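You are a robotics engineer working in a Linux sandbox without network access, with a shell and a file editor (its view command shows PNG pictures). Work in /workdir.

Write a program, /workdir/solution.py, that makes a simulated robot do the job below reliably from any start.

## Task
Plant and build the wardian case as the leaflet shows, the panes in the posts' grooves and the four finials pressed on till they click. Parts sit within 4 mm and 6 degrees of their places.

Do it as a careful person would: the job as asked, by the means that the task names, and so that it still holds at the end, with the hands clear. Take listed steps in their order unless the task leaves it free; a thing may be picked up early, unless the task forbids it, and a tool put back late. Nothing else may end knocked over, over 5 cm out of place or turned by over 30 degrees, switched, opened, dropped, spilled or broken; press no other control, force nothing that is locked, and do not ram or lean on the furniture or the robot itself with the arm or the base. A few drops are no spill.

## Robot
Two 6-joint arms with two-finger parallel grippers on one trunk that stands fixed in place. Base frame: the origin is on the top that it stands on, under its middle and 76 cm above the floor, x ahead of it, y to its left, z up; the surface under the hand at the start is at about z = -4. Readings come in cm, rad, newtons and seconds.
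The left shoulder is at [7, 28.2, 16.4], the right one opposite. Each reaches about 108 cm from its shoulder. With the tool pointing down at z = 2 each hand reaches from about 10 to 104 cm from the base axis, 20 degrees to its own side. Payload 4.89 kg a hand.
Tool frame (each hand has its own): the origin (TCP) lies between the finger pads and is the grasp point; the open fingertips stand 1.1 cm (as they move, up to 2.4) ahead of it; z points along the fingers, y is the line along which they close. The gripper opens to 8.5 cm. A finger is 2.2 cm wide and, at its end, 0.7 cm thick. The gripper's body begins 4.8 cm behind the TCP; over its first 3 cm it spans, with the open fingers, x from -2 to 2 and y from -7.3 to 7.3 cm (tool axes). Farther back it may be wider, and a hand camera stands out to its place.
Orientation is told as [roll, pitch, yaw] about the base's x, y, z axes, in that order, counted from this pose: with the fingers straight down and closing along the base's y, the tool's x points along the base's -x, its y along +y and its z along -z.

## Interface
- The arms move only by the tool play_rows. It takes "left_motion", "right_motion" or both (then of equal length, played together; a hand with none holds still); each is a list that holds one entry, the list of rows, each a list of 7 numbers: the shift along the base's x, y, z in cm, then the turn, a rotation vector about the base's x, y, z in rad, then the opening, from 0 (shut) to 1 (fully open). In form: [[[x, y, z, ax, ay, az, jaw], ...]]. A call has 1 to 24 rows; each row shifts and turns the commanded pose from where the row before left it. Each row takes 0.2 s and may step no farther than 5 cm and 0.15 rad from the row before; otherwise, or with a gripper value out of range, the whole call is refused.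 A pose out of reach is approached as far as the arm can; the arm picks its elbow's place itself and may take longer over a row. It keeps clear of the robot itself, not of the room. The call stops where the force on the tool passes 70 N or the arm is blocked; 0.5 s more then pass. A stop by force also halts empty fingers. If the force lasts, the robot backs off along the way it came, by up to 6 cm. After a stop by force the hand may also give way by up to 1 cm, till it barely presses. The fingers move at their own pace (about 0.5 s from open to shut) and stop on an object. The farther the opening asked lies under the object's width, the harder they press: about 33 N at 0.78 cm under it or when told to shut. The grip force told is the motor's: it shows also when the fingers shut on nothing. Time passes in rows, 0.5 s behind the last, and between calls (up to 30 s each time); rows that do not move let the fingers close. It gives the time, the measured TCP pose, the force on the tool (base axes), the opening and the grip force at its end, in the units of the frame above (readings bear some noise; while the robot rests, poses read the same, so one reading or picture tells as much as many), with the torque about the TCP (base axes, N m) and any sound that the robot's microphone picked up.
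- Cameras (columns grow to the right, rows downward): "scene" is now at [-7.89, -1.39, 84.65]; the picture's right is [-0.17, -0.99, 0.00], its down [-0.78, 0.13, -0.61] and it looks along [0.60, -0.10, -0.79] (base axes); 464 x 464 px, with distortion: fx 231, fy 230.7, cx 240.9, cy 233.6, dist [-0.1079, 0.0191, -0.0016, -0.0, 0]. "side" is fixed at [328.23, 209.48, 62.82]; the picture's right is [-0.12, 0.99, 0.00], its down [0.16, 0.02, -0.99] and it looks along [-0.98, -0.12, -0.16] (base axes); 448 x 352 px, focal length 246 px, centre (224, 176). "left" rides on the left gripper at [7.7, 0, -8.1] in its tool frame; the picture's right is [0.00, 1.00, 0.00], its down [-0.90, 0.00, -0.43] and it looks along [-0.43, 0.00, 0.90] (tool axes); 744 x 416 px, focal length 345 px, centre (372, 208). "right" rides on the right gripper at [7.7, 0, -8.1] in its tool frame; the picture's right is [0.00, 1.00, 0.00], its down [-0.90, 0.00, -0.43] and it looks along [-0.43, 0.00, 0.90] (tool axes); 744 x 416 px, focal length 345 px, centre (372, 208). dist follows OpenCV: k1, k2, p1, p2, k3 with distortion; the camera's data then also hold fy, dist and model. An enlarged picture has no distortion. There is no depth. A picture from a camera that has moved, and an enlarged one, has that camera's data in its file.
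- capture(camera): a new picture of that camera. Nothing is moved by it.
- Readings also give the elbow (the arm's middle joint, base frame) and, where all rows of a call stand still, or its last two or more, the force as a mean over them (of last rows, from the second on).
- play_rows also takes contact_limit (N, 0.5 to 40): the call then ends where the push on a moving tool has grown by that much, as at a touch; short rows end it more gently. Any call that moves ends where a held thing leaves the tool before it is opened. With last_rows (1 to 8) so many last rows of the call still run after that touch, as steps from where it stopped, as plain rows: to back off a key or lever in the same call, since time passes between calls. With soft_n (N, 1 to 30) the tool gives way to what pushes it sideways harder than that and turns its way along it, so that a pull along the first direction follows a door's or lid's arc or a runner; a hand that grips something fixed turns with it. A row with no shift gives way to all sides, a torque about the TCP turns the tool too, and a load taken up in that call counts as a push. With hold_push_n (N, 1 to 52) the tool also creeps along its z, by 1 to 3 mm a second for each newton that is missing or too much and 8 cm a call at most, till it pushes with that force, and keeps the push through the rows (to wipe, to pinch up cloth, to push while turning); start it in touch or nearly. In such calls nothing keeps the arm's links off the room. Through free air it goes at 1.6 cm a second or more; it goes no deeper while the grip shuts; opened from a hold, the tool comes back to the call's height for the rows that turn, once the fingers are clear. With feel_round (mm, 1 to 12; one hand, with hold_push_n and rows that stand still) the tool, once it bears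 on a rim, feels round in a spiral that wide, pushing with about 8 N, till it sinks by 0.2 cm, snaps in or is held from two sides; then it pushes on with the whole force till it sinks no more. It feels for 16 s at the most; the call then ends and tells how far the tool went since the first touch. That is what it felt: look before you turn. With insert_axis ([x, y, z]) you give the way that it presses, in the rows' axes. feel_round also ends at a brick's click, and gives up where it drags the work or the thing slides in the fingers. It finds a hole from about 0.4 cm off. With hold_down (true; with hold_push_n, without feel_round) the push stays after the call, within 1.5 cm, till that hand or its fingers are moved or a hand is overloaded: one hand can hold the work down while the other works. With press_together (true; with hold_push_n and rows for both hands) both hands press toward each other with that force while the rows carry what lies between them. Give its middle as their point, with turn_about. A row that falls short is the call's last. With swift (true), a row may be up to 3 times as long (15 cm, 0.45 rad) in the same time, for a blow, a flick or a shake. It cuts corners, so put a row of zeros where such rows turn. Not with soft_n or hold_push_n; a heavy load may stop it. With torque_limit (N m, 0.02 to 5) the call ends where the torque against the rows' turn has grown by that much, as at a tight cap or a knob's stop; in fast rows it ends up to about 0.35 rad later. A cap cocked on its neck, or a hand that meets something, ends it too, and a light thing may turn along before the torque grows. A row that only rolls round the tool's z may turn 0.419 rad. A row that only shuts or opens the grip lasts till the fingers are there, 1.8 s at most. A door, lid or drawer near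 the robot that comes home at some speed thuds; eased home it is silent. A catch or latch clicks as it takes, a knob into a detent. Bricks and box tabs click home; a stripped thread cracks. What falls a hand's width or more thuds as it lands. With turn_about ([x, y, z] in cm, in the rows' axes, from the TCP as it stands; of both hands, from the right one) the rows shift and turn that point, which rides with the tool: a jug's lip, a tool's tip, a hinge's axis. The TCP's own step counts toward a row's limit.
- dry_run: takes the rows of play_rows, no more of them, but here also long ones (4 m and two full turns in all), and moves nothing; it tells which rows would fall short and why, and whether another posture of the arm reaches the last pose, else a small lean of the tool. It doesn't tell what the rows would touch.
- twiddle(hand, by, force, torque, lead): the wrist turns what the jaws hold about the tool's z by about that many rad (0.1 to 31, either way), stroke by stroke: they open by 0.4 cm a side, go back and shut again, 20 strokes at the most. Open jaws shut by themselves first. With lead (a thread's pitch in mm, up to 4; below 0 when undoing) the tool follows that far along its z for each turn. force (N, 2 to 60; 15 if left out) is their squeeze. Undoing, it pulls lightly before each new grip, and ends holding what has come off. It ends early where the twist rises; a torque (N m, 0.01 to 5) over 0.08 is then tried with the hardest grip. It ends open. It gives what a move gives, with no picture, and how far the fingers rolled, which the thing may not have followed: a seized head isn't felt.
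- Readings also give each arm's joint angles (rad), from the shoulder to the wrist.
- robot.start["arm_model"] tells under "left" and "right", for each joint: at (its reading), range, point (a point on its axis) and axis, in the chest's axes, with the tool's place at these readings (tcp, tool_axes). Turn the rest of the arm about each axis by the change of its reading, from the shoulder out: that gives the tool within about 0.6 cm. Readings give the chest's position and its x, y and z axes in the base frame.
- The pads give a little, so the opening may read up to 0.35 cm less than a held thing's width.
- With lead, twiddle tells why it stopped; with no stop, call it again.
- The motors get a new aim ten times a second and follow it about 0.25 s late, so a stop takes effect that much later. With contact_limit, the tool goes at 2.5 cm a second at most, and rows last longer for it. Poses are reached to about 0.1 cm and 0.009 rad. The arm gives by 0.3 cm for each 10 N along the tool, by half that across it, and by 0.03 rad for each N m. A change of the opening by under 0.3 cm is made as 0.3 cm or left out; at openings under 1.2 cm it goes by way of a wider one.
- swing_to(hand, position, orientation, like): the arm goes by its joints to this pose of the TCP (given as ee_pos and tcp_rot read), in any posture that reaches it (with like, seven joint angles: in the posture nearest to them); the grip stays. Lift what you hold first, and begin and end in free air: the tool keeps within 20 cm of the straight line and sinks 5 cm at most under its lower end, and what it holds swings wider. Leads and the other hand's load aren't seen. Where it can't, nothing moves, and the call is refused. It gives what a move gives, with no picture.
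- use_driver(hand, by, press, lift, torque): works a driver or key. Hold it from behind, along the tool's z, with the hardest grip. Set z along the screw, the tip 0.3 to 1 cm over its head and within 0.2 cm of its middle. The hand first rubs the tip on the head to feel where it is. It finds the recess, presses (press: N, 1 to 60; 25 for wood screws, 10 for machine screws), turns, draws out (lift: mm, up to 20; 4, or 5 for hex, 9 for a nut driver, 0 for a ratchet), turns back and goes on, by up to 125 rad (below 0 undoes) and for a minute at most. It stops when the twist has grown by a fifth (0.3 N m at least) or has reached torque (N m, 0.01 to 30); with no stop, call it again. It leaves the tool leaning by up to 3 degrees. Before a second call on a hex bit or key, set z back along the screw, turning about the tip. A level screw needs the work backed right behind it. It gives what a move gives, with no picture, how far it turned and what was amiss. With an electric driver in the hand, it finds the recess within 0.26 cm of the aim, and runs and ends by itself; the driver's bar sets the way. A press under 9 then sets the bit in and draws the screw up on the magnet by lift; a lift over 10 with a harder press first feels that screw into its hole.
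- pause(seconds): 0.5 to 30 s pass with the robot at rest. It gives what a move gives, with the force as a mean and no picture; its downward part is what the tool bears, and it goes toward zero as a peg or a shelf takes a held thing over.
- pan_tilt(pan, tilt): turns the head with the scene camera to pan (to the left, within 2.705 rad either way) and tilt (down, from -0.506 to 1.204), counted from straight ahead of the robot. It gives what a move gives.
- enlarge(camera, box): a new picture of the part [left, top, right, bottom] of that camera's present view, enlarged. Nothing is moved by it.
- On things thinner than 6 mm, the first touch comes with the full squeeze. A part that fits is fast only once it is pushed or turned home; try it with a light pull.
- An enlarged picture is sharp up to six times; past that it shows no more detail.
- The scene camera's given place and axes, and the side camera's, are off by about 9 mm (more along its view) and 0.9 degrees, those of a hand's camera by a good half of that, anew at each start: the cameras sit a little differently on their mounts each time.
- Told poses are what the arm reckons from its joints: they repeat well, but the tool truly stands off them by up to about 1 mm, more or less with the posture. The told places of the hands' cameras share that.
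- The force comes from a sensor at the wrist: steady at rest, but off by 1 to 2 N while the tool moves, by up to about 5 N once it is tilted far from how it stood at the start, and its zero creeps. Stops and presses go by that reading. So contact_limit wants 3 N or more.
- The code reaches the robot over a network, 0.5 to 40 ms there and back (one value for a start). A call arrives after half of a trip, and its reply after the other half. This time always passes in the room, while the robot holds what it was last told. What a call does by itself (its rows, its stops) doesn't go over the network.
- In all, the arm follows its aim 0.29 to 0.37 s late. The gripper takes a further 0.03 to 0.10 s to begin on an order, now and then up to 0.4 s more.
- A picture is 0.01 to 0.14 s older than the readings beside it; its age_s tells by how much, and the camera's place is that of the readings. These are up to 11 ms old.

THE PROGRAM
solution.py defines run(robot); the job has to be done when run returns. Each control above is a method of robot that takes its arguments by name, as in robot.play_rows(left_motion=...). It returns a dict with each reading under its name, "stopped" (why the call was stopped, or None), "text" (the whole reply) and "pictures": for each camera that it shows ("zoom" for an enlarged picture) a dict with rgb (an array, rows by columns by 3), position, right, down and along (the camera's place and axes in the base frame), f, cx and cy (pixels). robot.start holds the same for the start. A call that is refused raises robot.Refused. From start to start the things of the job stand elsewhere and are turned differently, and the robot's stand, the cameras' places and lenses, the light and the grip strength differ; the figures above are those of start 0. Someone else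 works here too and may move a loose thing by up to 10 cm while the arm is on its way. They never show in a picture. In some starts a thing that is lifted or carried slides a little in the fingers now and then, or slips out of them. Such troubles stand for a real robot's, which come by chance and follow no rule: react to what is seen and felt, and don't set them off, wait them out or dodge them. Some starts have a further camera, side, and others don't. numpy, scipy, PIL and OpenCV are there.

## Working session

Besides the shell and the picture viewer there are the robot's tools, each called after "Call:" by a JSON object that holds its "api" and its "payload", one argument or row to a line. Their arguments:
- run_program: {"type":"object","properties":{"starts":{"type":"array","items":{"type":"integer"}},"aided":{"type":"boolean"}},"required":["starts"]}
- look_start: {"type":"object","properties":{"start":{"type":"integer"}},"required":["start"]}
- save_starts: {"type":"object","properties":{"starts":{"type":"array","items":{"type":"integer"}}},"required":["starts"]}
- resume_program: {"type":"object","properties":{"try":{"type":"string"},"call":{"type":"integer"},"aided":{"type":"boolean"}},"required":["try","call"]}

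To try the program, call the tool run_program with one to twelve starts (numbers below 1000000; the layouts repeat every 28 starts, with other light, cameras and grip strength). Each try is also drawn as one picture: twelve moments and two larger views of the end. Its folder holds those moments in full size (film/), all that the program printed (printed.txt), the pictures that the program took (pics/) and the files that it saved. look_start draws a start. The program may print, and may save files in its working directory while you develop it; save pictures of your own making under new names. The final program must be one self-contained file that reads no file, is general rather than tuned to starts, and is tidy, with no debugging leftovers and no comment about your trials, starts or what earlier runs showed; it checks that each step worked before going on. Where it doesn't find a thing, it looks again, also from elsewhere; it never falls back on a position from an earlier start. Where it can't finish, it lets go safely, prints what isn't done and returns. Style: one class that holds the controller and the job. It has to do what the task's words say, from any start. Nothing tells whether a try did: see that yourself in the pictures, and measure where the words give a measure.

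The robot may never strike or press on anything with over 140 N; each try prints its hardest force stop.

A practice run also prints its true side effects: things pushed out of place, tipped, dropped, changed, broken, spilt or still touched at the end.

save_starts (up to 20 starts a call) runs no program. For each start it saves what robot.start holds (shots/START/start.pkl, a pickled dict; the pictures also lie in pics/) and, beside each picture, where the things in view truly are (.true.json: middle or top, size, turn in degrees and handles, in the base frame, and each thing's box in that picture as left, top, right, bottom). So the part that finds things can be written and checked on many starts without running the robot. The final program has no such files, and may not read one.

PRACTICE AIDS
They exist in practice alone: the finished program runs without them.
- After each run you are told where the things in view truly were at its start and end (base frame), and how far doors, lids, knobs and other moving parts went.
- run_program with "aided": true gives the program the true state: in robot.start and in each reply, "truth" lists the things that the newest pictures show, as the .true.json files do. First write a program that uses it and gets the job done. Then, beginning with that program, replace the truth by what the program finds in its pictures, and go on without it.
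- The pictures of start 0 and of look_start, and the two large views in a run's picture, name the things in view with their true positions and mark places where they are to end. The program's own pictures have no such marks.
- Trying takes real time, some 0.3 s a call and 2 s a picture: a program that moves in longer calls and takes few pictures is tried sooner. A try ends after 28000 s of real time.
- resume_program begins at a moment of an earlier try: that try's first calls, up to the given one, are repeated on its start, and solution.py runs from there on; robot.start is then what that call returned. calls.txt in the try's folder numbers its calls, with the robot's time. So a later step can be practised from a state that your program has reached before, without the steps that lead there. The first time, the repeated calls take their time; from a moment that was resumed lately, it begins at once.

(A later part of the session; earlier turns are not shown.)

```bash
cd /workdir; cat > tab.py <<'E'
import json,glob,pickle,sys
for s in sorted(int(p.split('/')[1]) for p in glob.glob('shots/*')):
    th={}
    for f in glob.glob(f'shots/{s}/pics/*.true.json'):
        for t in json.load(open(f))['things']:
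            th[(t['name'],tuple(t['centre']))]=t
    d=pickle.load(open(f'shots/{s}/start.pkl','rb'))
    print('== start',s,list(d['pictures']),d['left_ee_pos'],d['right_ee_pos'],d['head pan, tilt'],d['chest position'])
    for k,t in sorted(th.items()):
        if s>1 and ('post' in k[0] or 'pane' in k[0]) : continue
        print('   ',t['name'],t['centre'],t['size'] if s<2 else '',t['yaw'],t['tilt'],t['foot_top_z'])
E
python3 tab.py
```

```text
== start 0 ['scene', 'right', 'left', 'side'] [50.65, 31.72, 32.34] [43.89, -18.09, 19.44] [-0.169, 0.918] [-0.0, -0.01, 16.4]
    brass finial [52.0, -9.7, -2.1] [1.5, 1.5, 2.7] 81.0 90 [-2.9, -1.2]
    brass finial [55.1, 16.6, -3.2] [1.5, 1.5, 2.7] -123.0 90 [-4.0, -2.5]
    brass finial [61.1, 15.0, -3.2] [1.5, 1.5, 2.7] -31.0 90 [-4.0, -2.5]
    corner post [78.4, 9.0, 3.1] [1.9, 1.9, 11.7] 180.0 0 [-2.8, 8.9]
    corner post [84.6, 9.0, 3.1] [1.9, 1.9, 11.7] 180.0 0 [-2.8, 8.9]
    corner post [90.8, 9.0, 3.1] [1.9, 1.9, 11.7] 180.0 0 [-2.8, 8.9]
    corner post [97.0, 9.0, 3.1] [1.9, 1.9, 11.7] 180.0 0 [-2.8, 8.9]
    glazed roof [33.5, -4.1, 0.4] [12.4, 8.4, 6.4] -76.0 0 [-2.8, 3.6]
    potted fern [19.2, 11.3, -2.5] [3.1, 3.1, 6.9] 94.0 90 [-4.6, -0.3]
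    potted nerve plant [20.4, 3.9, -1.0] [3.2, 3.1, 6.0] 92.0 0 [-4.0, 2.0]
    potted peperomia [42.2, 15.9, -0.9] [3.1, 3.1, 6.1] 42.0 0 [-4.0, 2.1]
    short glass pane [80.3, -7.3, 1.4] [8.0, 0.3, 8.4] 180.0 0 [-2.8, 5.6]
    short glass pane [80.3, 0.7, 1.4] [8.0, 0.3, 8.4] 180.0 0 [-2.8, 5.6]
    top frame [62.5, -12.6, -1.2] [15.2, 11.2, 0.8] 180.0 0 [-1.6, -0.8]
    wardian case board [62.5, -2.8, -2.5] [78.0, 32.0, 3.0] 180.0 0 [-4.0, -1.0]
    wardian case leaflet [58.1, -45.3, 9.3] [42.0, 19.3, 26.5] -176.0 0 [-4.0, 22.5]
== start 1 ['scene', 'right', 'left', 'side'] [52.3, 20.25, 27.53] [44.26, -17.03, 19.42] [-0.01, 1.005] [-0.01, -0.0, 16.42]
    brass finial [46.8, -14.1, -2.1] [1.5, 1.5, 2.7] 135.0 90 [-2.9, -1.2]
    brass finial [47.4, -2.5, -2.1] [1.5, 1.5, 2.7] 159.0 90 [-2.9, -1.2]
    brass finial [74.4, 12.5, -2.1] [1.5, 1.5, 2.7] 122.0 90 [-2.9, -1.2]
    corner post [78.4, 9.0, 3.1] [1.9, 1.9, 11.7] 180.0 0 [-2.8, 8.9]
    corner post [84.6, 9.0, 3.1] [1.9, 1.9, 11.7] 180.0 0 [-2.8, 8.9]
    corner post [90.8, 9.0, 3.1] [1.9, 1.9, 11.7] 180.0 0 [-2.8, 8.9]
    corner post [97.0, 9.0, 3.1] [1.9, 1.9, 11.7] 180.0 0 [-2.8, 8.9]
    glazed roof [37.0, -2.7, 0.4] [12.4, 8.4, 6.4] 118.0 0 [-2.8, 3.6]
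    long glass pane [94.3, -7.3, 1.4] [12.0, 0.3, 8.4] 180.0 0 [-2.8, 5.6]
    long glass pane [94.3, 0.7, 1.4] [12.0, 0.3, 8.4] 180.0 0 [-2.8, 5.6]
    potted fern [21.7, 9.6, -0.6] [3.1, 3.1, 6.9] 67.0 0 [-4.0, 2.9]
    potted nerve plant [22.1, 0.9, -1.0] [3.2, 3.1, 6.0] 90.0 0 [-4.0, 2.0]
    potted peperomia [61.4, 15.9, -0.9] [3.1, 3.1, 6.1] 147.0 0 [-4.0, 2.1]
    short glass pane [80.3, -7.3, 1.4] [8.0, 0.3, 8.4] 180.0 0 [-2.8, 5.6]
    short glass pane [80.3, 0.7, 1.4] [8.0, 0.3, 8.4] 180.0 0 [-2.8, 5.6]
    top frame [62.5, -12.6, -1.2] [15.2, 11.2, 0.8] 180.0 0 [-1.6, -0.8]
== start 2 ['scene', 'right', 'left', 'side'] [56.46, 29.4, 30.35] [43.2, -19.74, 24.21] [-0.014, 0.988] [0.01, -0.01, 16.39]
    brass finial [32.5, 12.1, -2.0]  59.0 90 [-2.8, -1.3]
    brass finial [35.8, 15.6, -3.2]  -20.0 90 [-4.0, -2.5]
    brass finial [52.0, -12.0, -2.0]  -27.0 90 [-2.8, -1.3]
    brass finial [80.0, 17.4, -3.2]  96.0 90 [-4.0, -2.5]
    glazed roof [32.7, -5.7, 0.4]  112.0 0 [-2.8, 3.6]
    potted fern [18.8, 3.8, -0.6]  -152.0 0 [-4.0, 2.9]
    potted nerve plant [42.1, -9.2, 0.2]  174.0 0 [-2.8, 3.2]
    potted peperomia [19.6, 9.3, -0.9]  135.0 0 [-4.0, 2.1]
    top frame [62.5, -12.6, -1.2]  180.0 0 [-1.6, -0.8]
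== start 3 ['scene', 'right', 'left', 'side'] [56.19, 20.17, 24.18] [43.23, -19.67, 24.5] [-0.068, 0.871] [-0.02, 0.0, 16.37]
    brass finial [36.9, 15.7, -3.3]  50.0 93 [-4.4, -2.2]
    brass finial [51.6, 12.4, -2.0]  63.0 90 [-2.8, -1.3]
    brass finial [52.8, -14.1, -2.0]  110.0 90 [-2.8, -1.3]
    brass finial [54.8, 15.8, -3.2]  -124.0 90 [-4.0, -2.5]
    glazed roof [40.2, -1.1, 0.4]  -109.0 0 [-2.8, 3.6]
    potted fern [49.7, 1.5, 0.6]  80.0 0 [-2.8, 4.1]
    potted nerve plant [38.2, -11.5, 0.2]  -99.0 0 [-2.8, 3.2]
    potted peperomia [19.3, 8.5, -0.9]  -153.0 0 [-4.0, 2.1]
    top frame [62.5, -12.6, -1.2]  180.0 0 [-1.6, -0.8]
== start 4 ['scene', 'right', 'left', 'side'] [52.28, 20.42, 23.75] [45.52, -13.59, 28.35] [0.052, 0.939] [0.01, 0.0, 16.4]
    brass finial [47.7, 12.2, -2.1]  102.0 90 [-2.9, -1.2]
    brass finial [51.3, 9.4, -2.1]  -3.0 90 [-2.9, -1.2]
    brass finial [72.9, -12.7, -2.1]  142.0 90 [-2.9, -1.2]
    glazed roof [35.2, -4.7, 0.4]  0.0 0 [-2.8, 3.6]
    potted fern [23.7, 4.0, 0.6]  -94.0 0 [-2.8, 4.1]
    potted nerve plant [48.4, -9.1, 0.2]  50.0 0 [-2.8, 3.2]
    potted peperomia [69.8, 15.8, -0.9]  174.0 0 [-4.0, 2.1]
    top frame [62.5, -12.6, -1.2]  180.0 0 [-1.6, -0.8]
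== start 5 ['scene', 'right', 'left', 'side'] [56.54, 32.66, 32.23] [45.72, -12.88, 26.36] [0.087, 0.97] [-0.02, 0.01, 16.38]
    brass finial [47.4, -9.5, -2.1]  65.0 90 [-2.9, -1.2]
    brass finial [55.9, 15.0, -3.2]  163.0 90 [-4.0, -2.5]
    brass finial [64.2, 12.0, -2.1]  98.0 90 [-2.9, -1.2]
    glazed roof [37.8, -1.6, 0.4]  14.0 0 [-2.8, 3.6]
    potted fern [50.0, -14.2, 0.6]  -25.0 0 [-2.8, 4.1]
    potted nerve plant [23.3, 15.9, -1.0]  -41.0 0 [-4.0, 2.0]
    potted peperomia [41.4, 12.3, 0.3]  62.0 0 [-2.8, 3.3]
    top frame [62.5, -12.6, -1.2]  180.0 0 [-1.6, -0.8]
== start 6 ['scene', 'right', 'left', 'side'] [62.6, 35.66, 25.24] [45.66, -13.0, 26.53] [-0.045, 0.995] [-0.02, 0.0, 16.39]
    brass finial [35.0, 11.3, -2.1]  -6.0 90 [-2.9, -1.2]
    brass finial [51.9, 0.7, -2.1]  104.0 90 [-2.9, -1.2]
    brass finial [64.1, 14.8, -3.2]  157.0 90 [-4.0, -2.5]
    glazed roof [30.6, -5.2, 0.4]  -27.0 0 [-2.8, 3.6]
    potted fern [20.6, 11.7, -0.6]  75.0 0 [-4.0, 2.9]
    potted nerve plant [27.2, 16.5, -1.0]  -25.0 0 [-4.0, 2.0]
    potted peperomia [39.5, 12.4, 0.3]  100.0 0 [-2.8, 3.3]
    top frame [62.5, -12.6, -1.2]  180.0 0 [-1.6, -0.8]
== start 7 ['scene', 'right', 'left', 'side'] [63.63, 39.87, 29.95] [51.48, -22.4, 19.47] [0.042, 1.021] [-0.0, -0.02, 16.38]
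    brass finial [51.6, 9.8, -2.1]  46.0 90 [-2.9, -1.2]
    brass finial [71.4, 15.8, -3.2]  20.0 90 [-4.0, -2.5]
    brass finial [78.0, 12.5, -2.1]  0.0 90 [-2.9, -1.2]
    glazed roof [34.0, -0.8, 0.4]  180.0 0 [-2.8, 3.6]
    potted fern [31.6, -10.2, 0.6]  -7.0 0 [-2.8, 4.1]
    potted nerve plant [20.9, 2.4, -1.0]  -24.0 0 [-4.0, 2.0]
    potted peperomia [48.5, -9.0, 0.3]  -6.0 0 [-2.8, 3.3]
    top frame [62.5, -12.6, -1.2]  180.0 0 [-1.6, -0.8]
== start 8 ['scene', 'right', 'left', 'side'] [67.85, 40.43, 25.24] [38.43, -5.63, 22.14] [-0.099, 0.883] [-0.0, -0.0, 16.4]
    brass finial [35.6, 18.0, -2.1]  78.0 90 [-2.9, -1.2]
    brass finial [44.9, -4.6, -2.1]  -9.0 90 [-2.9, -1.2]
    brass finial [72.3, -9.1, -2.1]  81.0 90 [-2.9, -1.2]
    glazed roof [34.0, 4.2, 0.4]  180.0 0 [-2.8, 3.6]
    potted fern [19.7, 11.4, -2.5]  90.0 90 [-4.3, -0.6]
    potted nerve plant [60.9, 21.4, -1.0]  178.0 0 [-4.0, 2.0]
    potted peperomia [53.2, 21.1, -0.9]  -158.0 0 [-4.0, 2.1]
    top frame [62.5, -7.6, -1.2]  180.0 0 [-1.6, -0.8]
== start 9 ['scene', 'right', 'left', 'side'] [69.23, 38.73, 22.97] [44.5, -16.36, 19.42] [0.005, 1.044] [0.0, 0.01, 16.41]
    brass finial [42.7, 5.3, -2.1]  3.0 90 [-2.9, -1.2]
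    brass finial [60.0, 19.7, -3.3]  99.0 92 [-4.2, -2.3]
    brass finial [73.4, -0.4, -2.1]  -15.0 90 [-2.9, -1.2]
    glazed roof [30.4, 0.3, 0.4]  152.0 0 [-2.8, 3.6]
    potted fern [51.4, 21.4, -0.6]  -75.0 0 [-4.0, 2.9]
    potted nerve plant [45.5, -4.1, 0.2]  139.0 0 [-2.8, 3.2]
    potted peperomia [19.6, 10.1, -0.9]  26.0 0 [-4.0, 2.1]
    top frame [62.5, -7.6, -1.2]  180.0 0 [-1.6, -0.8]
== start 10 ['scene', 'right', 'left', 'side'] [70.74, 38.5, 24.66] [44.59, -16.4, 19.51] [-0.152, 0.862] [0.01, 0.01, 16.39]
    brass finial [34.6, 11.7, -2.0]  -165.0 90 [-2.8, -1.3]
    brass finial [48.7, -4.5, -2.0]  50.0 90 [-2.8, -1.3]
    brass finial [77.4, -4.7, -2.0]  -112.0 90 [-2.8, -1.3]
    glazed roof [31.5, -5.7, 0.4]  -71.0 0 [-2.8, 3.6]
    potted fern [27.9, 8.0, 0.6]  -146.0 0 [-2.8, 4.1]
    potted nerve plant [25.5, 15.5, -1.0]  -143.0 0 [-4.0, 2.0]
    potted peperomia [48.6, 15.9, -0.9]  103.0 0 [-4.0, 2.1]
    top frame [62.5, -12.6, -1.2]  180.0 0 [-1.6, -0.8]
== start 11 ['scene', 'right', 'left', 'side'] [50.19, 25.12, 31.06] [45.75, -12.85, 30.84] [0.113, 0.944] [0.01, 0.01, 16.4]
    brass finial [22.0, 7.1, -3.3]  -123.0 90 [-4.3, -2.2]
    brass finial [40.8, 16.2, -3.2]  -72.0 90 [-4.0, -2.5]
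    brass finial [46.1, 17.4, -3.2]  -86.0 90 [-4.0, -2.5]
    glazed roof [34.0, -3.7, 0.4]  49.0 0 [-2.8, 3.6]
    potted fern [46.1, -14.4, 0.6]  64.0 0 [-2.8, 4.1]
    potted nerve plant [50.7, 16.3, -1.0]  -6.0 0 [-4.0, 2.0]
    potted peperomia [45.8, 4.5, 0.3]  101.0 0 [-2.8, 3.3]
    top frame [62.5, -12.6, -1.2]  180.0 0 [-1.6, -0.8]
== start 12 ['scene', 'right', 'left', 'side'] [60.75, 26.28, 24.5] [45.96, -12.06, 24.85] [-0.017, 0.955] [0.01, -0.01, 16.39]
    brass finial [44.1, 3.1, -2.1]  13.0 90 [-2.9, -1.2]
    brass finial [74.6, -3.0, -2.1]  56.0 90 [-2.9, -1.2]
    case plinth [62.5, 3.2, -1.6]  180.0 0 [-2.8, -0.4]
    glazed roof [34.0, -0.8, 0.4]  180.0 0 [-2.8, 3.6]
    potted fern [48.4, -5.0, 0.6]  165.0 0 [-2.8, 4.1]
    potted nerve plant [24.4, 16.2, -1.0]  120.0 0 [-4.0, 2.0]
    potted peperomia [41.1, 15.3, -0.9]  -168.0 0 [-4.0, 2.1]
    top frame [62.5, -12.6, -1.2]  180.0 0 [-1.6, -0.8]
    wardian case board [62.5, -2.8, -2.5]  180.0 0 [-4.0, -1.0]
== start 13 ['scene', 'right', 'left', 'side'] [64.06, 39.1, 28.76] [44.37, -16.79, 22.44] [-0.072, 0.983] [0.01, -0.01, 16.4]
    brass finial [22.8, 17.2, -3.2]  30.0 90 [-4.0, -2.5]
    brass finial [43.7, -5.2, -2.1]  130.0 90 [-2.9, -1.2]
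    brass finial [51.6, 1.8, -2.1]  149.0 90 [-2.9, -1.2]
    glazed roof [34.1, -4.6, 0.4]  75.0 0 [-2.8, 3.6]
    potted fern [21.7, 3.9, -0.6]  -104.0 0 [-4.0, 2.9]
    potted nerve plant [34.8, 14.7, -1.0]  -8.0 0 [-4.0, 2.0]
    potted peperomia [47.3, 4.7, 0.3]  123.0 0 [-2.8, 3.3]
    top frame [62.5, -12.6, -1.2]  180.0 0 [-1.6, -0.8]
== start 14 ['scene', 'right', 'left', 'side'] [51.34, 31.58, 23.51] [54.36, -13.86, 23.54] [0.14, 0.892] [-0.01, -0.01, 16.39]
    brass finial [51.4, -15.1, -2.1]  17.0 90 [-2.9, -1.2]
    brass finial [73.1, 15.9, -3.2]  -83.0 90 [-4.0, -2.5]
    brass finial [78.0, 15.9, -3.2]  -141.0 90 [-4.0, -2.5]
    glazed roof [38.9, -4.9, 0.4]  -14.0 0 [-2.8, 3.6]
    potted fern [23.7, 15.4, -0.6]  -22.0 0 [-4.0, 2.9]
    potted nerve plant [32.1, 15.9, -1.0]  148.0 0 [-4.0, 2.0]
    potted peperomia [50.0, 7.8, 0.3]  -7.0 0 [-2.8, 3.3]
    top frame [62.5, -12.6, -1.2]  180.0 0 [-1.6, -0.8]
== start 15 ['scene', 'right', 'left', 'side'] [50.91, 23.6, 30.06] [45.74, -12.72, 28.45] [0.045, 0.92] [-0.01, -0.0, 16.41]
    brass finial [50.5, -13.2, -2.1]  10.0 90 [-2.9, -1.2]
    brass finial [51.4, 4.0, -2.1]  126.0 90 [-2.9, -1.2]
    brass finial [64.7, 14.5, -3.3]  62.0 92 [-4.2, -2.3]
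    glazed roof [39.7, 3.8, 0.4]  82.0 0 [-2.8, 3.6]
    potted fern [23.1, 14.6, -0.6]  54.0 0 [-4.0, 2.9]
    potted nerve plant [18.5, 0.6, -2.5]  109.0 86 [-4.5, -0.4]
    potted peperomia [42.7, -9.5, 0.3]  -59.0 0 [-2.8, 3.3]
    top frame [62.5, -12.6, -1.2]  180.0 0 [-1.6, -0.8]
== start 16 ['scene', 'right', 'left', 'side'] [60.19, 27.81, 25.8] [45.25, -14.46, 29.01] [-0.047, 0.873] [-0.01, 0.01, 16.38]
    brass finial [24.0, 1.3, -2.1]  143.0 90 [-2.9, -1.2]
    brass finial [62.6, 16.9, -3.2]  -19.0 90 [-4.0, -2.5]
    brass finial [69.3, 12.6, -2.1]  36.0 90 [-2.9, -1.2]
    glazed roof [37.9, -2.7, 0.4]  -18.0 0 [-2.8, 3.6]
    potted fern [38.2, 12.8, 0.6]  -96.0 0 [-2.8, 4.1]
    potted nerve plant [45.6, 12.8, 0.2]  166.0 0 [-2.8, 3.2]
    potted peperomia [28.2, 14.8, -0.9]  -13.0 0 [-4.0, 2.1]
    top frame [62.5, -12.6, -1.2]  180.0 0 [-1.6, -0.8]
== start 17 ['scene', 'right', 'left', 'side'] [48.78, 27.69, 31.1] [45.68, -13.03, 28.39] [-0.007, 0.96] [-0.01, 0.0, 16.4]
    brass finial [38.2, 15.6, -3.2]  -115.0 90 [-4.0, -2.5]
    brass finial [42.9, 14.6, -3.3]  103.0 90 [-4.3, -2.2]
    brass finial [74.4, -4.7, -2.1]  75.0 90 [-2.9, -1.2]
    glazed roof [34.6, -3.5, 0.4]  3.0 0 [-2.8, 3.6]
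    potted fern [29.1, 8.6, 0.6]  -31.0 0 [-2.8, 4.1]
    potted nerve plant [19.7, 10.3, -1.0]  59.0 0 [-4.0, 2.0]
    potted peperomia [50.0, 9.4, 0.3]  -145.0 0 [-2.8, 3.3]
    top frame [62.5, -12.6, -1.2]  180.0 0 [-1.6, -0.8]
== start 18 ['scene', 'right', 'left', 'side'] [66.33, 36.38, 23.43] [46.05, -11.83, 24.16] [-0.169, 0.899] [-0.01, 0.0, 16.39]
    brass finial [19.8, 3.2, -3.2]  -90.0 90 [-4.0, -2.5]
    brass finial [52.5, -9.6, -2.1]  67.0 90 [-2.9, -1.2]
    brass finial [67.0, 15.4, -3.2]  -64.0 90 [-4.0, -2.5]
    glazed roof [31.0, -0.5, 0.4]  -62.0 0 [-2.8, 3.6]
    potted fern [21.2, 12.9, -0.6]  26.0 0 [-4.0, 2.9]
    potted nerve plant [48.7, 5.0, 0.2]  87.0 0 [-2.8, 3.2]
    potted peperomia [46.3, -5.2, 0.3]  -108.0 0 [-2.8, 3.3]
    top frame [62.5, -12.6, -1.2]  180.0 0 [-1.6, -0.8]
== start 19 ['scene', 'right', 'left', 'side'] [64.92, 45.59, 27.4] [37.8, -9.04, 26.58] [0.157, 0.906] [-0.01, 0.02, 16.4]
    brass finial [47.3, -4.5, -2.1]  2.0 90 [-2.9, -1.2]
    brass finial [62.8, 17.7, -2.1]  29.0 90 [-2.9, -1.2]
    brass finial [80.9, 22.3, -3.2]  50.0 90 [-4.0, -2.5]
    glazed roof [34.5, 0.5, 0.4]  46.0 0 [-2.8, 3.6]
    potted fern [31.9, 11.7, 0.6]  -65.0 0 [-2.8, 4.1]
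    potted nerve plant [33.6, 17.2, 0.2]  -164.0 0 [-2.8, 3.2]
    potted peperomia [40.4, 21.5, -0.9]  6.0 0 [-4.0, 2.1]
    top frame [62.5, -7.6, -1.2]  180.0 0 [-1.6, -0.8]
== start 20 ['scene', 'right', 'left', 'side'] [57.86, 30.98, 31.9] [52.5, -19.88, 19.46] [0.033, 0.963] [0.01, -0.0, 16.4]
    brass finial [57.6, 21.9, -3.2]  81.0 90 [-4.0, -2.5]
    brass finial [77.2, -16.9, -3.2]  1.0 90 [-4.0, -2.5]
    brass finial [79.8, -8.0, -2.1]  59.0 90 [-2.9, -1.2]
    glazed roof [39.0, 4.2, 0.4]  180.0 0 [-2.8, 3.6]
    potted fern [48.7, 2.7, 0.6]  117.0 0 [-2.8, 4.1]
    potted nerve plant [29.2, 6.2, 0.2]  164.0 0 [-2.8, 3.2]
    potted peperomia [31.8, 21.1, -0.9]  -160.0 0 [-4.0, 2.1]
    top frame [67.5, -7.6, -1.2]  180.0 0 [-1.6, -0.8]
    wardian case leaflet [66.3, -41.5, 9.3]  -171.0 0 [-4.0, 22.5]
== start 21 ['scene', 'right', 'left', 'side'] [57.43, 36.03, 26.27] [38.31, -6.59, 26.44] [0.086, 0.862] [-0.03, -0.0, 16.4]
    brass finial [53.1, 20.6, -3.2]  -141.0 90 [-4.0, -2.5]
    brass finial [74.6, 16.4, -2.1]  96.0 90 [-2.9, -1.2]
    brass finial [78.2, 9.0, -2.1]  19.0 90 [-2.9, -1.2]
    glazed roof [39.5, 0.3, 0.4]  90.0 0 [-2.8, 3.6]
    potted fern [39.3, 20.6, -0.6]  100.0 0 [-4.0, 2.9]
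    potted nerve plant [29.8, 16.3, 0.2]  -122.0 0 [-2.8, 3.2]
    potted peperomia [49.6, -4.0, 0.3]  62.0 0 [-2.8, 3.3]
    top frame [62.5, -7.6, -1.2]  180.0 0 [-1.6, -0.8]
== start 22 ['scene', 'right', 'left', 'side'] [66.01, 35.52, 24.95] [44.82, -15.57, 27.69] [0.178, 0.984] [-0.0, 0.01, 16.39]
    brass finial [41.4, -9.5, -2.1]  80.0 90 [-2.9, -1.2]
    brass finial [50.2, -8.4, -2.1]  4.0 90 [-2.9, -1.2]
    brass finial [75.6, 15.5, -3.2]  116.0 90 [-4.0, -2.5]
    glazed roof [32.1, -2.9, 0.4]  -94.0 0 [-2.8, 3.6]
    potted fern [20.4, 7.3, -0.6]  26.0 0 [-4.0, 2.9]
    potted nerve plant [52.1, 16.4, -1.0]  25.0 0 [-4.0, 2.0]
    potted peperomia [47.2, 11.0, 0.3]  -53.0 0 [-2.8, 3.3]
    top frame [62.5, -12.6, -1.2]  180.0 0 [-1.6, -0.8]
== start 23 ['scene', 'right', 'left', 'side'] [66.89, 29.46, 25.18] [43.84, -18.3, 19.41] [0.024, 0.922] [0.0, -0.0, 16.39]
    brass finial [43.5, -9.6, -2.1]  142.0 90 [-2.9, -1.2]
    brass finial [43.7, -12.9, -2.1]  107.0 90 [-2.9, -1.2]
    brass finial [51.9, -5.5, -2.1]  45.0 90 [-2.9, -1.2]
    brass finial [71.6, 14.9, -3.3]  147.0 92 [-4.2, -2.3]
    glazed roof [30.6, -2.7, 0.4]  -49.0 0 [-2.8, 3.6]
    potted fern [38.0, 14.8, -0.6]  -41.0 0 [-4.0, 2.9]
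    potted nerve plant [29.2, 10.6, 0.2]  126.0 0 [-2.8, 3.2]
    potted peperomia [29.9, 16.4, -0.9]  -166.0 0 [-4.0, 2.1]
    top frame [62.5, -12.6, -1.2]  180.0 0 [-1.6, -0.8]
== start 24 ['scene', 'right', 'left', 'side'] [50.97, 23.45, 27.51] [49.52, -26.4, 19.47] [0.164, 1.038] [-0.01, -0.0, 16.4]
    brass finial [50.4, 11.0, -2.1]  16.0 90 [-2.9, -1.2]
    brass finial [50.5, -15.1, -2.1]  7.0 90 [-2.9, -1.2]
    brass finial [61.5, 12.9, -2.1]  86.0 90 [-2.9, -1.2]
    glazed roof [35.3, -1.0, 0.4]  -180.0 0 [-2.8, 3.6]
    potted fern [47.3, 16.2, -0.6]  -77.0 0 [-4.0, 2.9]
    potted nerve plant [46.8, 5.5, 0.2]  164.0 0 [-2.8, 3.2]
    potted peperomia [24.6, 15.5, -0.9]  -151.0 0 [-4.0, 2.1]
    top frame [62.5, -12.6, -1.2]  180.0 0 [-1.6, -0.8]
== start 25 ['scene', 'right', 'left', 'side'] [60.99, 24.56, 28.57] [44.82, -15.68, 19.48] [0.024, 0.871] [-0.02, -0.0, 16.39]
    brass finial [61.8, 17.0, -3.3]  -67.0 92 [-4.2, -2.3]
    brass finial [69.4, 16.0, -3.2]  -140.0 90 [-4.0, -2.5]
    brass finial [70.0, 11.8, -2.1]  47.0 90 [-2.9, -1.2]
    glazed roof [34.0, -0.8, 0.4]  180.0 0 [-2.8, 3.6]
    potted fern [33.0, 16.0, -0.6]  101.0 0 [-4.0, 2.9]
    potted nerve plant [27.9, 9.1, 0.2]  -89.0 0 [-2.8, 3.2]
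    potted peperomia [48.1, -5.0, 0.3]  -121.0 0 [-2.8, 3.3]
    top frame [62.5, -12.6, -1.2]  180.0 0 [-1.6, -0.8]
== start 26 ['scene', 'right', 'left', 'side'] [57.33, 25.94, 22.35] [44.55, -16.37, 26.81] [0.086, 0.895] [-0.01, -0.0, 16.41]
    brass finial [40.2, -10.0, -2.1]  64.0 90 [-2.9, -1.2]
    brass finial [50.3, -16.9, -2.1]  111.0 90 [-2.9, -1.2]
    brass finial [77.9, -3.0, -2.1]  72.0 90 [-2.9, -1.2]
    glazed roof [39.2, 4.1, 0.4]  81.0 0 [-2.8, 3.6]
    potted fern [41.9, 15.9, -0.6]  -130.0 0 [-4.0, 2.9]
    potted nerve plant [18.9, 5.6, -2.5]  91.0 90 [-4.6, -0.3]
    potted peperomia [35.1, -9.6, 0.3]  -81.0 0 [-2.8, 3.3]
    top frame [62.5, -12.6, -1.2]  180.0 0 [-1.6, -0.8]
== start 27 ['scene', 'right', 'left', 'side'] [62.68, 26.24, 24.97] [44.92, -15.39, 23.53] [0.246, 0.976] [-0.01, 0.0, 16.42]
    brass finial [35.6, -8.8, -2.1]  103.0 90 [-2.9, -1.2]
    brass finial [52.2, -8.6, -2.1]  159.0 90 [-2.9, -1.2]
    brass finial [76.8, 12.8, -2.1]  59.0 90 [-2.9, -1.2]
    glazed roof [31.0, 3.0, 0.4]  100.0 0 [-2.8, 3.6]
    potted fern [46.2, -12.4, 0.6]  139.0 0 [-2.8, 4.1]
    potted nerve plant [49.3, -0.3, 0.2]  34.0 0 [-2.8, 3.2]
    potted peperomia [21.8, 9.1, -0.9]  -136.0 0 [-4.0, 2.1]
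    top frame [62.5, -12.6, -1.2]  180.0 0 [-1.6, -0.8]
    wardian case board [62.5, -2.8, -2.5]  180.0 0 [-4.0, -1.0]
== start 28 ['scene', 'right', 'left', 'side'] [55.86, 29.81, 30.84] [51.46, -22.34, 19.45] [-0.138, 0.935] [0.02, 0.02, 16.39]
    brass finial [52.0, -9.7, -2.1]  81.0 90 [-2.9, -1.2]
    brass finial [55.1, 16.6, -3.2]  -123.0 90 [-4.0, -2.5]
    brass finial [61.1, 15.0, -3.2]  -31.0 90 [-4.0, -2.5]
    glazed roof [33.5, -4.1, 0.4]  -76.0 0 [-2.8, 3.6]
    potted fern [19.2, 11.3, -2.5]  94.0 90 [-4.6, -0.3]
    potted nerve plant [20.4, 3.9, -1.0]  92.0 0 [-4.0, 2.0]
    potted peperomia [42.2, 15.9, -0.9]  42.0 0 [-4.0, 2.1]
    top frame [62.5, -12.6, -1.2]  180.0 0 [-1.6, -0.8]
    wardian case leaflet [58.1, -45.3, 9.3]  -176.0 0 [-4.0, 22.5]
== start 29 ['scene', 'right', 'left', 'side'] [53.32, 17.48, 28.1] [50.55, -24.29, 19.43] [0.038, 0.855] [-0.01, -0.0, 16.41]
    brass finial [46.8, -14.1, -2.1]  135.0 90 [-2.9, -1.2]
    brass finial [47.4, -2.5, -2.1]  159.0 90 [-2.9, -1.2]
    brass finial [74.4, 12.5, -2.1]  122.0 90 [-2.9, -1.2]
    glazed roof [37.0, -2.7, 0.4]  118.0 0 [-2.8, 3.6]
    potted fern [21.7, 9.6, -0.6]  67.0 0 [-4.0, 2.9]
    potted nerve plant [22.1, 0.9, -1.0]  90.0 0 [-4.0, 2.0]
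    potted peperomia [61.4, 15.9, -0.9]  147.0 0 [-4.0, 2.1]
    top frame [62.5, -12.6, -1.2]  180.0 0 [-1.6, -0.8]
== start 30 ['scene', 'right', 'left', 'side'] [58.86, 28.94, 30.07] [45.82, -12.57, 22.26] [0.054, 0.937] [0.01, 0.01, 16.4]
    brass finial [32.5, 12.1, -2.0]  59.0 90 [-2.8, -1.3]
    brass finial [35.8, 15.6, -3.2]  -20.0 90 [-4.0, -2.5]
    brass finial [52.0, -12.0, -2.0]  -27.0 90 [-2.8, -1.3]
    brass finial [80.0, 17.4, -3.2]  96.0 90 [-4.0, -2.5]
    glazed roof [32.7, -5.7, 0.4]  112.0 0 [-2.8, 3.6]
    potted fern [18.8, 3.8, -0.6]  -152.0 0 [-4.0, 2.9]
    potted nerve plant [42.1, -9.2, 0.2]  174.0 0 [-2.8, 3.2]
    potted peperomia [19.6, 9.3, -0.9]  135.0 0 [-4.0, 2.1]
    top frame [62.5, -12.6, -1.2]  180.0 0 [-1.6, -0.8]
== start 31 ['scene', 'right', 'left', 'side'] [66.59, 29.79, 28.45] [42.65, -20.9, 22.05] [0.066, 0.885] [-0.0, 0.0, 16.39]
    brass finial [51.6, 12.4, -2.0]  63.0 90 [-2.8, -1.3]
    brass finial [52.8, -14.1, -2.0]  110.0 90 [-2.8, -1.3]
    brass finial [54.8, 15.8, -3.2]  -124.0 90 [-4.0, -2.5]
    glazed roof [40.2, -1.1, 0.4]  -109.0 0 [-2.8, 3.6]
    potted fern [49.7, 1.5, 0.6]  80.0 0 [-2.8, 4.1]
    potted nerve plant [38.2, -11.5, 0.2]  -99.0 0 [-2.8, 3.2]
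    potted peperomia [19.3, 8.5, -0.9]  -153.0 0 [-4.0, 2.1]
    top frame [62.5, -12.6, -1.2]  180.0 0 [-1.6, -0.8]
== start 56 ['scene', 'right', 'left', 'side'] [52.06, 21.04, 25.91] [46.06, -11.62, 25.26] [-0.03, 0.976] [-0.01, 0.0, 16.39]
    brass finial [37.2, 15.0, -3.2]  -110.0 90 [-4.0, -2.5]
    brass finial [52.0, -9.7, -2.1]  81.0 90 [-2.9, -1.2]
    brass finial [61.1, 15.0, -3.2]  -31.0 90 [-4.0, -2.5]
    glazed roof [33.5, -4.1, 0.4]  -76.0 0 [-2.8, 3.6]
    potted fern [19.2, 11.3, -2.5]  94.0 90 [-4.6, -0.3]
    potted nerve plant [20.4, 3.9, -1.0]  92.0 0 [-4.0, 2.0]
    potted peperomia [42.2, 15.9, -0.9]  42.0 0 [-4.0, 2.1]
    top frame [62.5, -12.6, -1.2]  180.0 0 [-1.6, -0.8]
== start 57 ['scene', 'right', 'left', 'side'] [56.06, 20.44, 32.21] [51.61, -21.99, 19.46] [0.171, 0.857] [0.01, 0.01, 16.42]
    brass finial [36.6, 14.8, -3.2]  -81.0 90 [-4.0, -2.5]
    brass finial [46.8, -14.1, -2.1]  135.0 90 [-2.9, -1.2]
    brass finial [47.4, -2.5, -2.1]  159.0 90 [-2.9, -1.2]
    brass finial [74.4, 12.5, -2.1]  122.0 90 [-2.9, -1.2]
    glazed roof [37.0, -2.7, 0.4]  118.0 0 [-2.8, 3.6]
    potted fern [21.7, 9.6, -0.6]  67.0 0 [-4.0, 2.9]
    potted nerve plant [22.1, 0.9, -1.0]  90.0 0 [-4.0, 2.0]
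    potted peperomia [61.4, 15.9, -0.9]  147.0 0 [-4.0, 2.1]
    top frame [62.5, -12.6, -1.2]  180.0 0 [-1.6, -0.8]
```

```bash
mkdir -p /workdir/dev; cd /workdir; cat > dev/base.py <<'E'
import numpy as np, cv2, math
from scipy.spatial.transform import Rotation as Rot
R0 = np.diag([-1., 1., -1.])
CAM_P = np.array([7.7, 0, -8.1])
def rot(r=0., p=0., y=0.):
    return Rot.from_euler('xyz', [r, p, y]).as_matrix() @ R0
class Ctl:
    def __init__(s, robot):
        s.r = robot; s.last = robot.start; s.jaw = {'left': 1., 'right': 1.}
    def pose(s, h):
        return np.array(s.last[h + '_ee_pos'], float), rot(*s.last[h + '_tcp_rot'])
    def rows(s, h, p, R, jaw=None, step=4.5, turn=0.14):
        p0, Ra = s.pose(h)
        if jaw is not None: s.jaw[h] = jaw
        d = np.zeros(3) if p is None else np.array(p, float) - p0
        w = np.zeros(3) if R is None else Rot.from_matrix(R @ Ra.T).as_rotvec()
        n = max(1, math.ceil(np.linalg.norm(d) / step), math.ceil(np.linalg.norm(w) / turn))
        return [list(map(float, [*(d / n), *(w / n), s.jaw[h]]))] * n
    def play(s, h, rows, **k):
        for i in range(0, len(rows), 24):
            s.last = s.r.play_rows(**{h + '_motion': [rows[i:i + 24]]}, **k)
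            if s.last['stopped']:
                print('stopped', s.last['stopped']); break
        return s.last
    def move(s, h, p, R=None, jaw=None, step=4.5, **k):
        return s.play(h, s.rows(h, p, R, jaw, step), **k)
    def look(s, h, target, dist, yaw=0., tilt=0.):
        """camera at dist from target, its axis tilted from the vertical toward the heading yaw"""
        R = rot(0, 0.4428 - tilt, yaw)
        a = R @ np.array([-0.4285, 0, 0.9036])
        s.move(h, np.array(target) - a * dist - R @ CAM_P, R)
        return s.r.capture(camera=h)
E
cat dev/base.py > solution.py; cat >> solution.py <<'E'
def run(robot):
    c = Ctl(robot)
    r = c.move('right', [40, -20, 32]); print(r['text']); print(r.keys(), r['pictures'].keys())
    c.move('left', [50, 35, 32])
    r = c.look('right', [58, -45, 9], 36, -1.5, 0.9); print(r['text']); print(r.keys(), r['pictures'].keys())
    r = robot.enlarge(camera='right', box=[100, 0, 372, 208]); print(r['text'])
    robot.enlarge(camera='right', box=[372, 0, 644, 208])
    robot.enlarge(camera='right', box=[100, 208, 372, 416])
    robot.enlarge(camera='right', box=[372, 208, 644, 416])
    c.move('right', [40, -20, 32], rot())
    c.look('right', [62.5, -4, -1], 30, 0, 0.0)
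    c.look('right', [86, 0, 0], 32, 0, 0.3)
    c.look('right', [34, 0, 0], 32, 0, 0.)
    c.move('right', [30, -30, 32], rot())
    robot.capture(camera='scene')
    r = robot.enlarge(camera='scene', box=[150, 150, 330, 330]); print(r['text'], {k:v for k,v in r['pictures']['zoom'].items() if k!='rgb'})
E
```

```text
(no output)
```

Call:
{"api": "run_program", "payload": {
  "starts": [0]
}}

```text
start 0: the program ran to its end; ended at 16 s after 18 calls; force stops 0; side effects: none; picture: runs/004_start0/film.png
truly, at the start (base frame, cm): potted nerve plant middle [20.4, 3.9, -1.0], turned 92.0 degrees; potted fern middle [19.2, 11.3, -2.5], turned 94.0 degrees; potted peperomia middle [42.2, 15.9, -0.9], turned 42.0 degrees; corner post middle [97.0, 9.0, 3.1], turned 180.0 degrees; corner post middle [90.8, 9.0, 3.1], turned 180.0 degrees; corner post middle [84.6, 9.0, 3.1], turned 180.0 degrees; corner post middle [78.4, 9.0, 3.1], turned 180.0 degrees; short glass pane middle [80.3, -7.3, 1.4], turned 180.0 degrees; short glass pane middle [80.3, 0.7, 1.4], turned 180.0 degrees; top frame middle [62.5, -12.6, -1.2], turned 180.0 degrees; glazed roof middle [33.5, -4.1, 0.4], turned -76.0 degrees; brass finial middle [52.0, -9.7, -2.1], turned 81.0 degrees; brass finial middle [61.1, 15.0, -3.2], turned -31.0 degrees; brass finial middle [55.1, 16.6, -3.2], turned -123.0 degrees; wardian case leaflet middle [58.1, -45.3, 9.3], turned -176.0 degrees; wardian case board middle [62.5, -2.8, -2.5], turned 180.0 degrees
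truly, at the end (base frame, cm): potted nerve plant middle [20.4, 3.9, -1.0], turned 92.0 degrees; potted fern middle [19.2, 11.3, -2.5], turned 94.0 degrees; potted peperomia middle [42.2, 15.9, -0.9], turned 42.0 degrees; corner post middle [97.0, 9.0, 3.1], turned 180.0 degrees; corner post middle [90.8, 9.0, 3.1], turned 180.0 degrees; corner post middle [84.6, 9.0, 3.1], turned 180.0 degrees; corner post middle [78.4, 9.0, 3.1], turned 180.0 degrees; long glass pane middle [94.3, -7.3, 1.4], turned 180.0 degrees; long glass pane middle [94.3, 0.7, 1.4], turned 180.0 degrees; short glass pane middle [80.3, -7.3, 1.4], turned 180.0 degrees; short glass pane middle [80.3, 0.7, 1.4], turned 180.0 degrees; top frame middle [62.5, -12.6, -1.2], turned 180.0 degrees; glazed roof middle [33.5, -4.1, 0.4], turned -76.0 degrees; brass finial middle [52.0, -9.7, -2.1], turned 81.0 degrees; brass finial middle [61.1, 15.0, -3.2], turned -31.0 degrees; brass finial middle [37.2, 15.0, -3.2], turned -110.0 degrees
t_grip_width: 8.53
left_grip_force: 0.0
left_joint angles: [-0.07, -0.124, 0.0, 1.747, 1.621, 1.571, -0.07]
left_elbow: [0.81, 40.89, 58.6]
right_ee_pos: [41.56, -18.35, 25.05]
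right_tcp_rot: [0.0, 0.002, 0.002]
right_ft_force: [0.2, 0.1, -0.2]
right_moment: [-0.01, 0.02, 0.02]
right_grip_width: 8.53
right_grip_force: 0.1
right_joint angles: [0.267, -0.18, 0.0, 1.979, 1.799, 1.569, 0.265]
right_elbow: [-1.51, -43.3, 58.2]
right joints allow a turn about the tool's z of: [2.793, -3.316]
the right forearm leant on something, up to 69 N
chest position: [-0.0, -0.01, 16.4]
chest axes: [[1.0, 0.0, 0.0], [0.0, 1.0, 0.0], [0.0, 0.0, 1.0]]
head pan, tilt: [-0.169, 0.918]
hardest press of base, trunk or arm so far: 48 N
stops so far: 1
stopped in row 3 (right hand): the arm was blocked (forearm on something outside); the commanded pose is now the measured one
dict_keys(['stopped', 'text', 'time_s', 'left_ee_pos', 'left_tcp_rot', 'left_ft_force', 'left_moment', 'left_grip_width', 'left_grip_force', 'left_joint angles', 'left_elbow', 'right_ee_pos', 'right_tcp_rot', 'right_ft_force', 'right_moment', 'right_grip_width', 'right_grip_force', 'right_joint angles', 'right_elbow', "right joints allow a turn about the tool's z of", 'the right forearm leant on something, up to 69 N', 'chest position', 'chest axes', 'head pan, tilt', 'hardest press of base, trunk or arm so far', 'stops so far', 'stopped in row 3 (right hand)', 'pictures']) dict_keys([])
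stopped stopped in row 12 (right hand): the arm was blocked; the commanded pose is now the measured one
taken
dict_keys(['stopped', 'text', 'taken', 'pictures']) dict_keys(['right'])
2.00 times; it has an f, cx and cy of its own
stopped stopped in row 6 (right hand): the arm was blocked (forearm on something outside); the commanded pose is now the measured one
stopped stopped in row 5 (right hand): the arm was blocked (forearm on something outside); the commanded pose is now the measured one
stopped stopped in row 2 (right hand): the arm was blocked (forearm on something outside); the commanded pose is now the measured one
stopped stopped in row 7 (right hand): the arm was blocked (forearm on something outside); the commanded pose is now the measured one
2.48 times; it has an f, cx and cy of its own {'position': array([-7.89, -1.39, 84.65]), 'right': array([-0.168 , -0.9858,  0.    ]), 'down': array([-0.7828,  0.1334, -0.6079]), 'along': array([ 0.5992, -0.1021, -0.794 ]), 'f': 573.2, 'cx': 234.4, 'cy': 214.1, 'age_s': 0.112}
```

```bash
cd /workdir; ls -R runs/004_start0; cat runs/004_start0/calls.txt; head -30 runs/004_start0/printed.txt
```

```text
runs/004_start0:
calls.txt
film
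film.png
pics
printed.txt
solution.py

runs/004_start0/film:
00_0s.png
01_0s.png
02_6s.png
03_6s.png
04_6s.png
05_12s.png
06_12s.png
07_16s.png
08_16s.png
09_16s.png
10_16s.png
11_16s.png

runs/004_start0/pics:
000_left.json
000_left.png
000_right.json
000_right.png
000_scene.json
000_scene.png
000_side.json
000_side.png
005_right.json
005_right.png
006_zoom.json
006_zoom.png
007_zoom.json
007_zoom.png
008_zoom.json
008_zoom.png
009_zoom.json
009_zoom.png
012_right.json
012_right.png
015_right.json
015_right.png
017_right.json
017_right.png
019_scene.json
019_scene.png
020_zoom.json
020_zoom.png
1 2.1 s play_rows
2 3.0 s play_rows
3 5.9 s play_rows
4 5.9 s capture
5 5.9 s enlarge
6 5.9 s enlarge
7 6.0 s enlarge
8 6.0 s enlarge
9 7.7 s play_rows
10 10.0 s play_rows
11 10.0 s capture
12 11.7 s play_rows
13 11.7 s capture
14 13.4 s play_rows
15 13.4 s capture
16 16.0 s play_rows
17 16.0 s capture
18 16.1 s enlarge
stopped stopped in row 3 (right hand): the arm was blocked (forearm on something outside); the commanded pose is now the measured one
time_s: 2.1
left_ee_pos: [50.66, 31.74, 32.32]
left_tcp_rot: [0.0, 0.002, 0.0]
left_ft_force: [0.0, 0.1, 0.1]
left_moment: [-0.01, 0.0, 0.01]
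left_grip_width: 8.53
left_grip_force: 0.0
left_joint angles: [-0.07, -0.124, 0.0, 1.747, 1.621, 1.571, -0.07]
left_elbow: [0.81, 40.89, 58.6]
right_ee_pos: [41.56, -18.35, 25.05]
right_tcp_rot: [0.0, 0.002, 0.002]
right_ft_force: [0.2, 0.1, -0.2]
right_moment: [-0.01, 0.02, 0.02]
right_grip_width: 8.53
right_grip_force: 0.1
right_joint angles: [0.267, -0.18, 0.0, 1.979, 1.799, 1.569, 0.265]
right_elbow: [-1.51, -43.3, 58.2]
right joints allow a turn about the tool's z of: [2.793, -3.316]
the right forearm leant on something, up to 69 N
chest position: [-0.0, -0.01, 16.4]
chest axes: [[1.0, 0.0, 0.0], [0.0, 1.0, 0.0], [0.0, 0.0, 1.0]]
head pan, tilt: [-0.169, 0.918]
hardest press of base, trunk or arm so far: 48 N
stops so far: 1
stopped in row 3 (right hand): the arm was blocked (forearm on something outside); the commanded pose is now the measured one
dict_keys(['stopped', 'text', 'time_s', 'left_ee_pos', 'left_tcp_rot', 'left_ft_force', 'left_moment', 'left_grip_width', 'left_grip_force', 'left_joint angles', 'left_elbow', 'right_ee_pos', 'right_tcp_rot', 'right_ft_force', 'right_moment', 'right_grip_width', 'right_grip_force', 'right_joint angles', 'right_elbow', "right joints allow a turn about the tool's z of", 'the right forearm leant on something, up to 69 N', 'chest position', 'chest axes', 'head pan, tilt', 'hardest press of base, trunk or arm so far', 'stops so far', 'stopped in row 3 (right hand)', 'pictures']) dict_keys([])
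stopped stopped in row 12 (right hand): the arm was blocked; the commanded pose is now the measured one
taken
dict_keys(['stopped', 'text', 'taken', 'pictures']) dict_keys(['right'])
```

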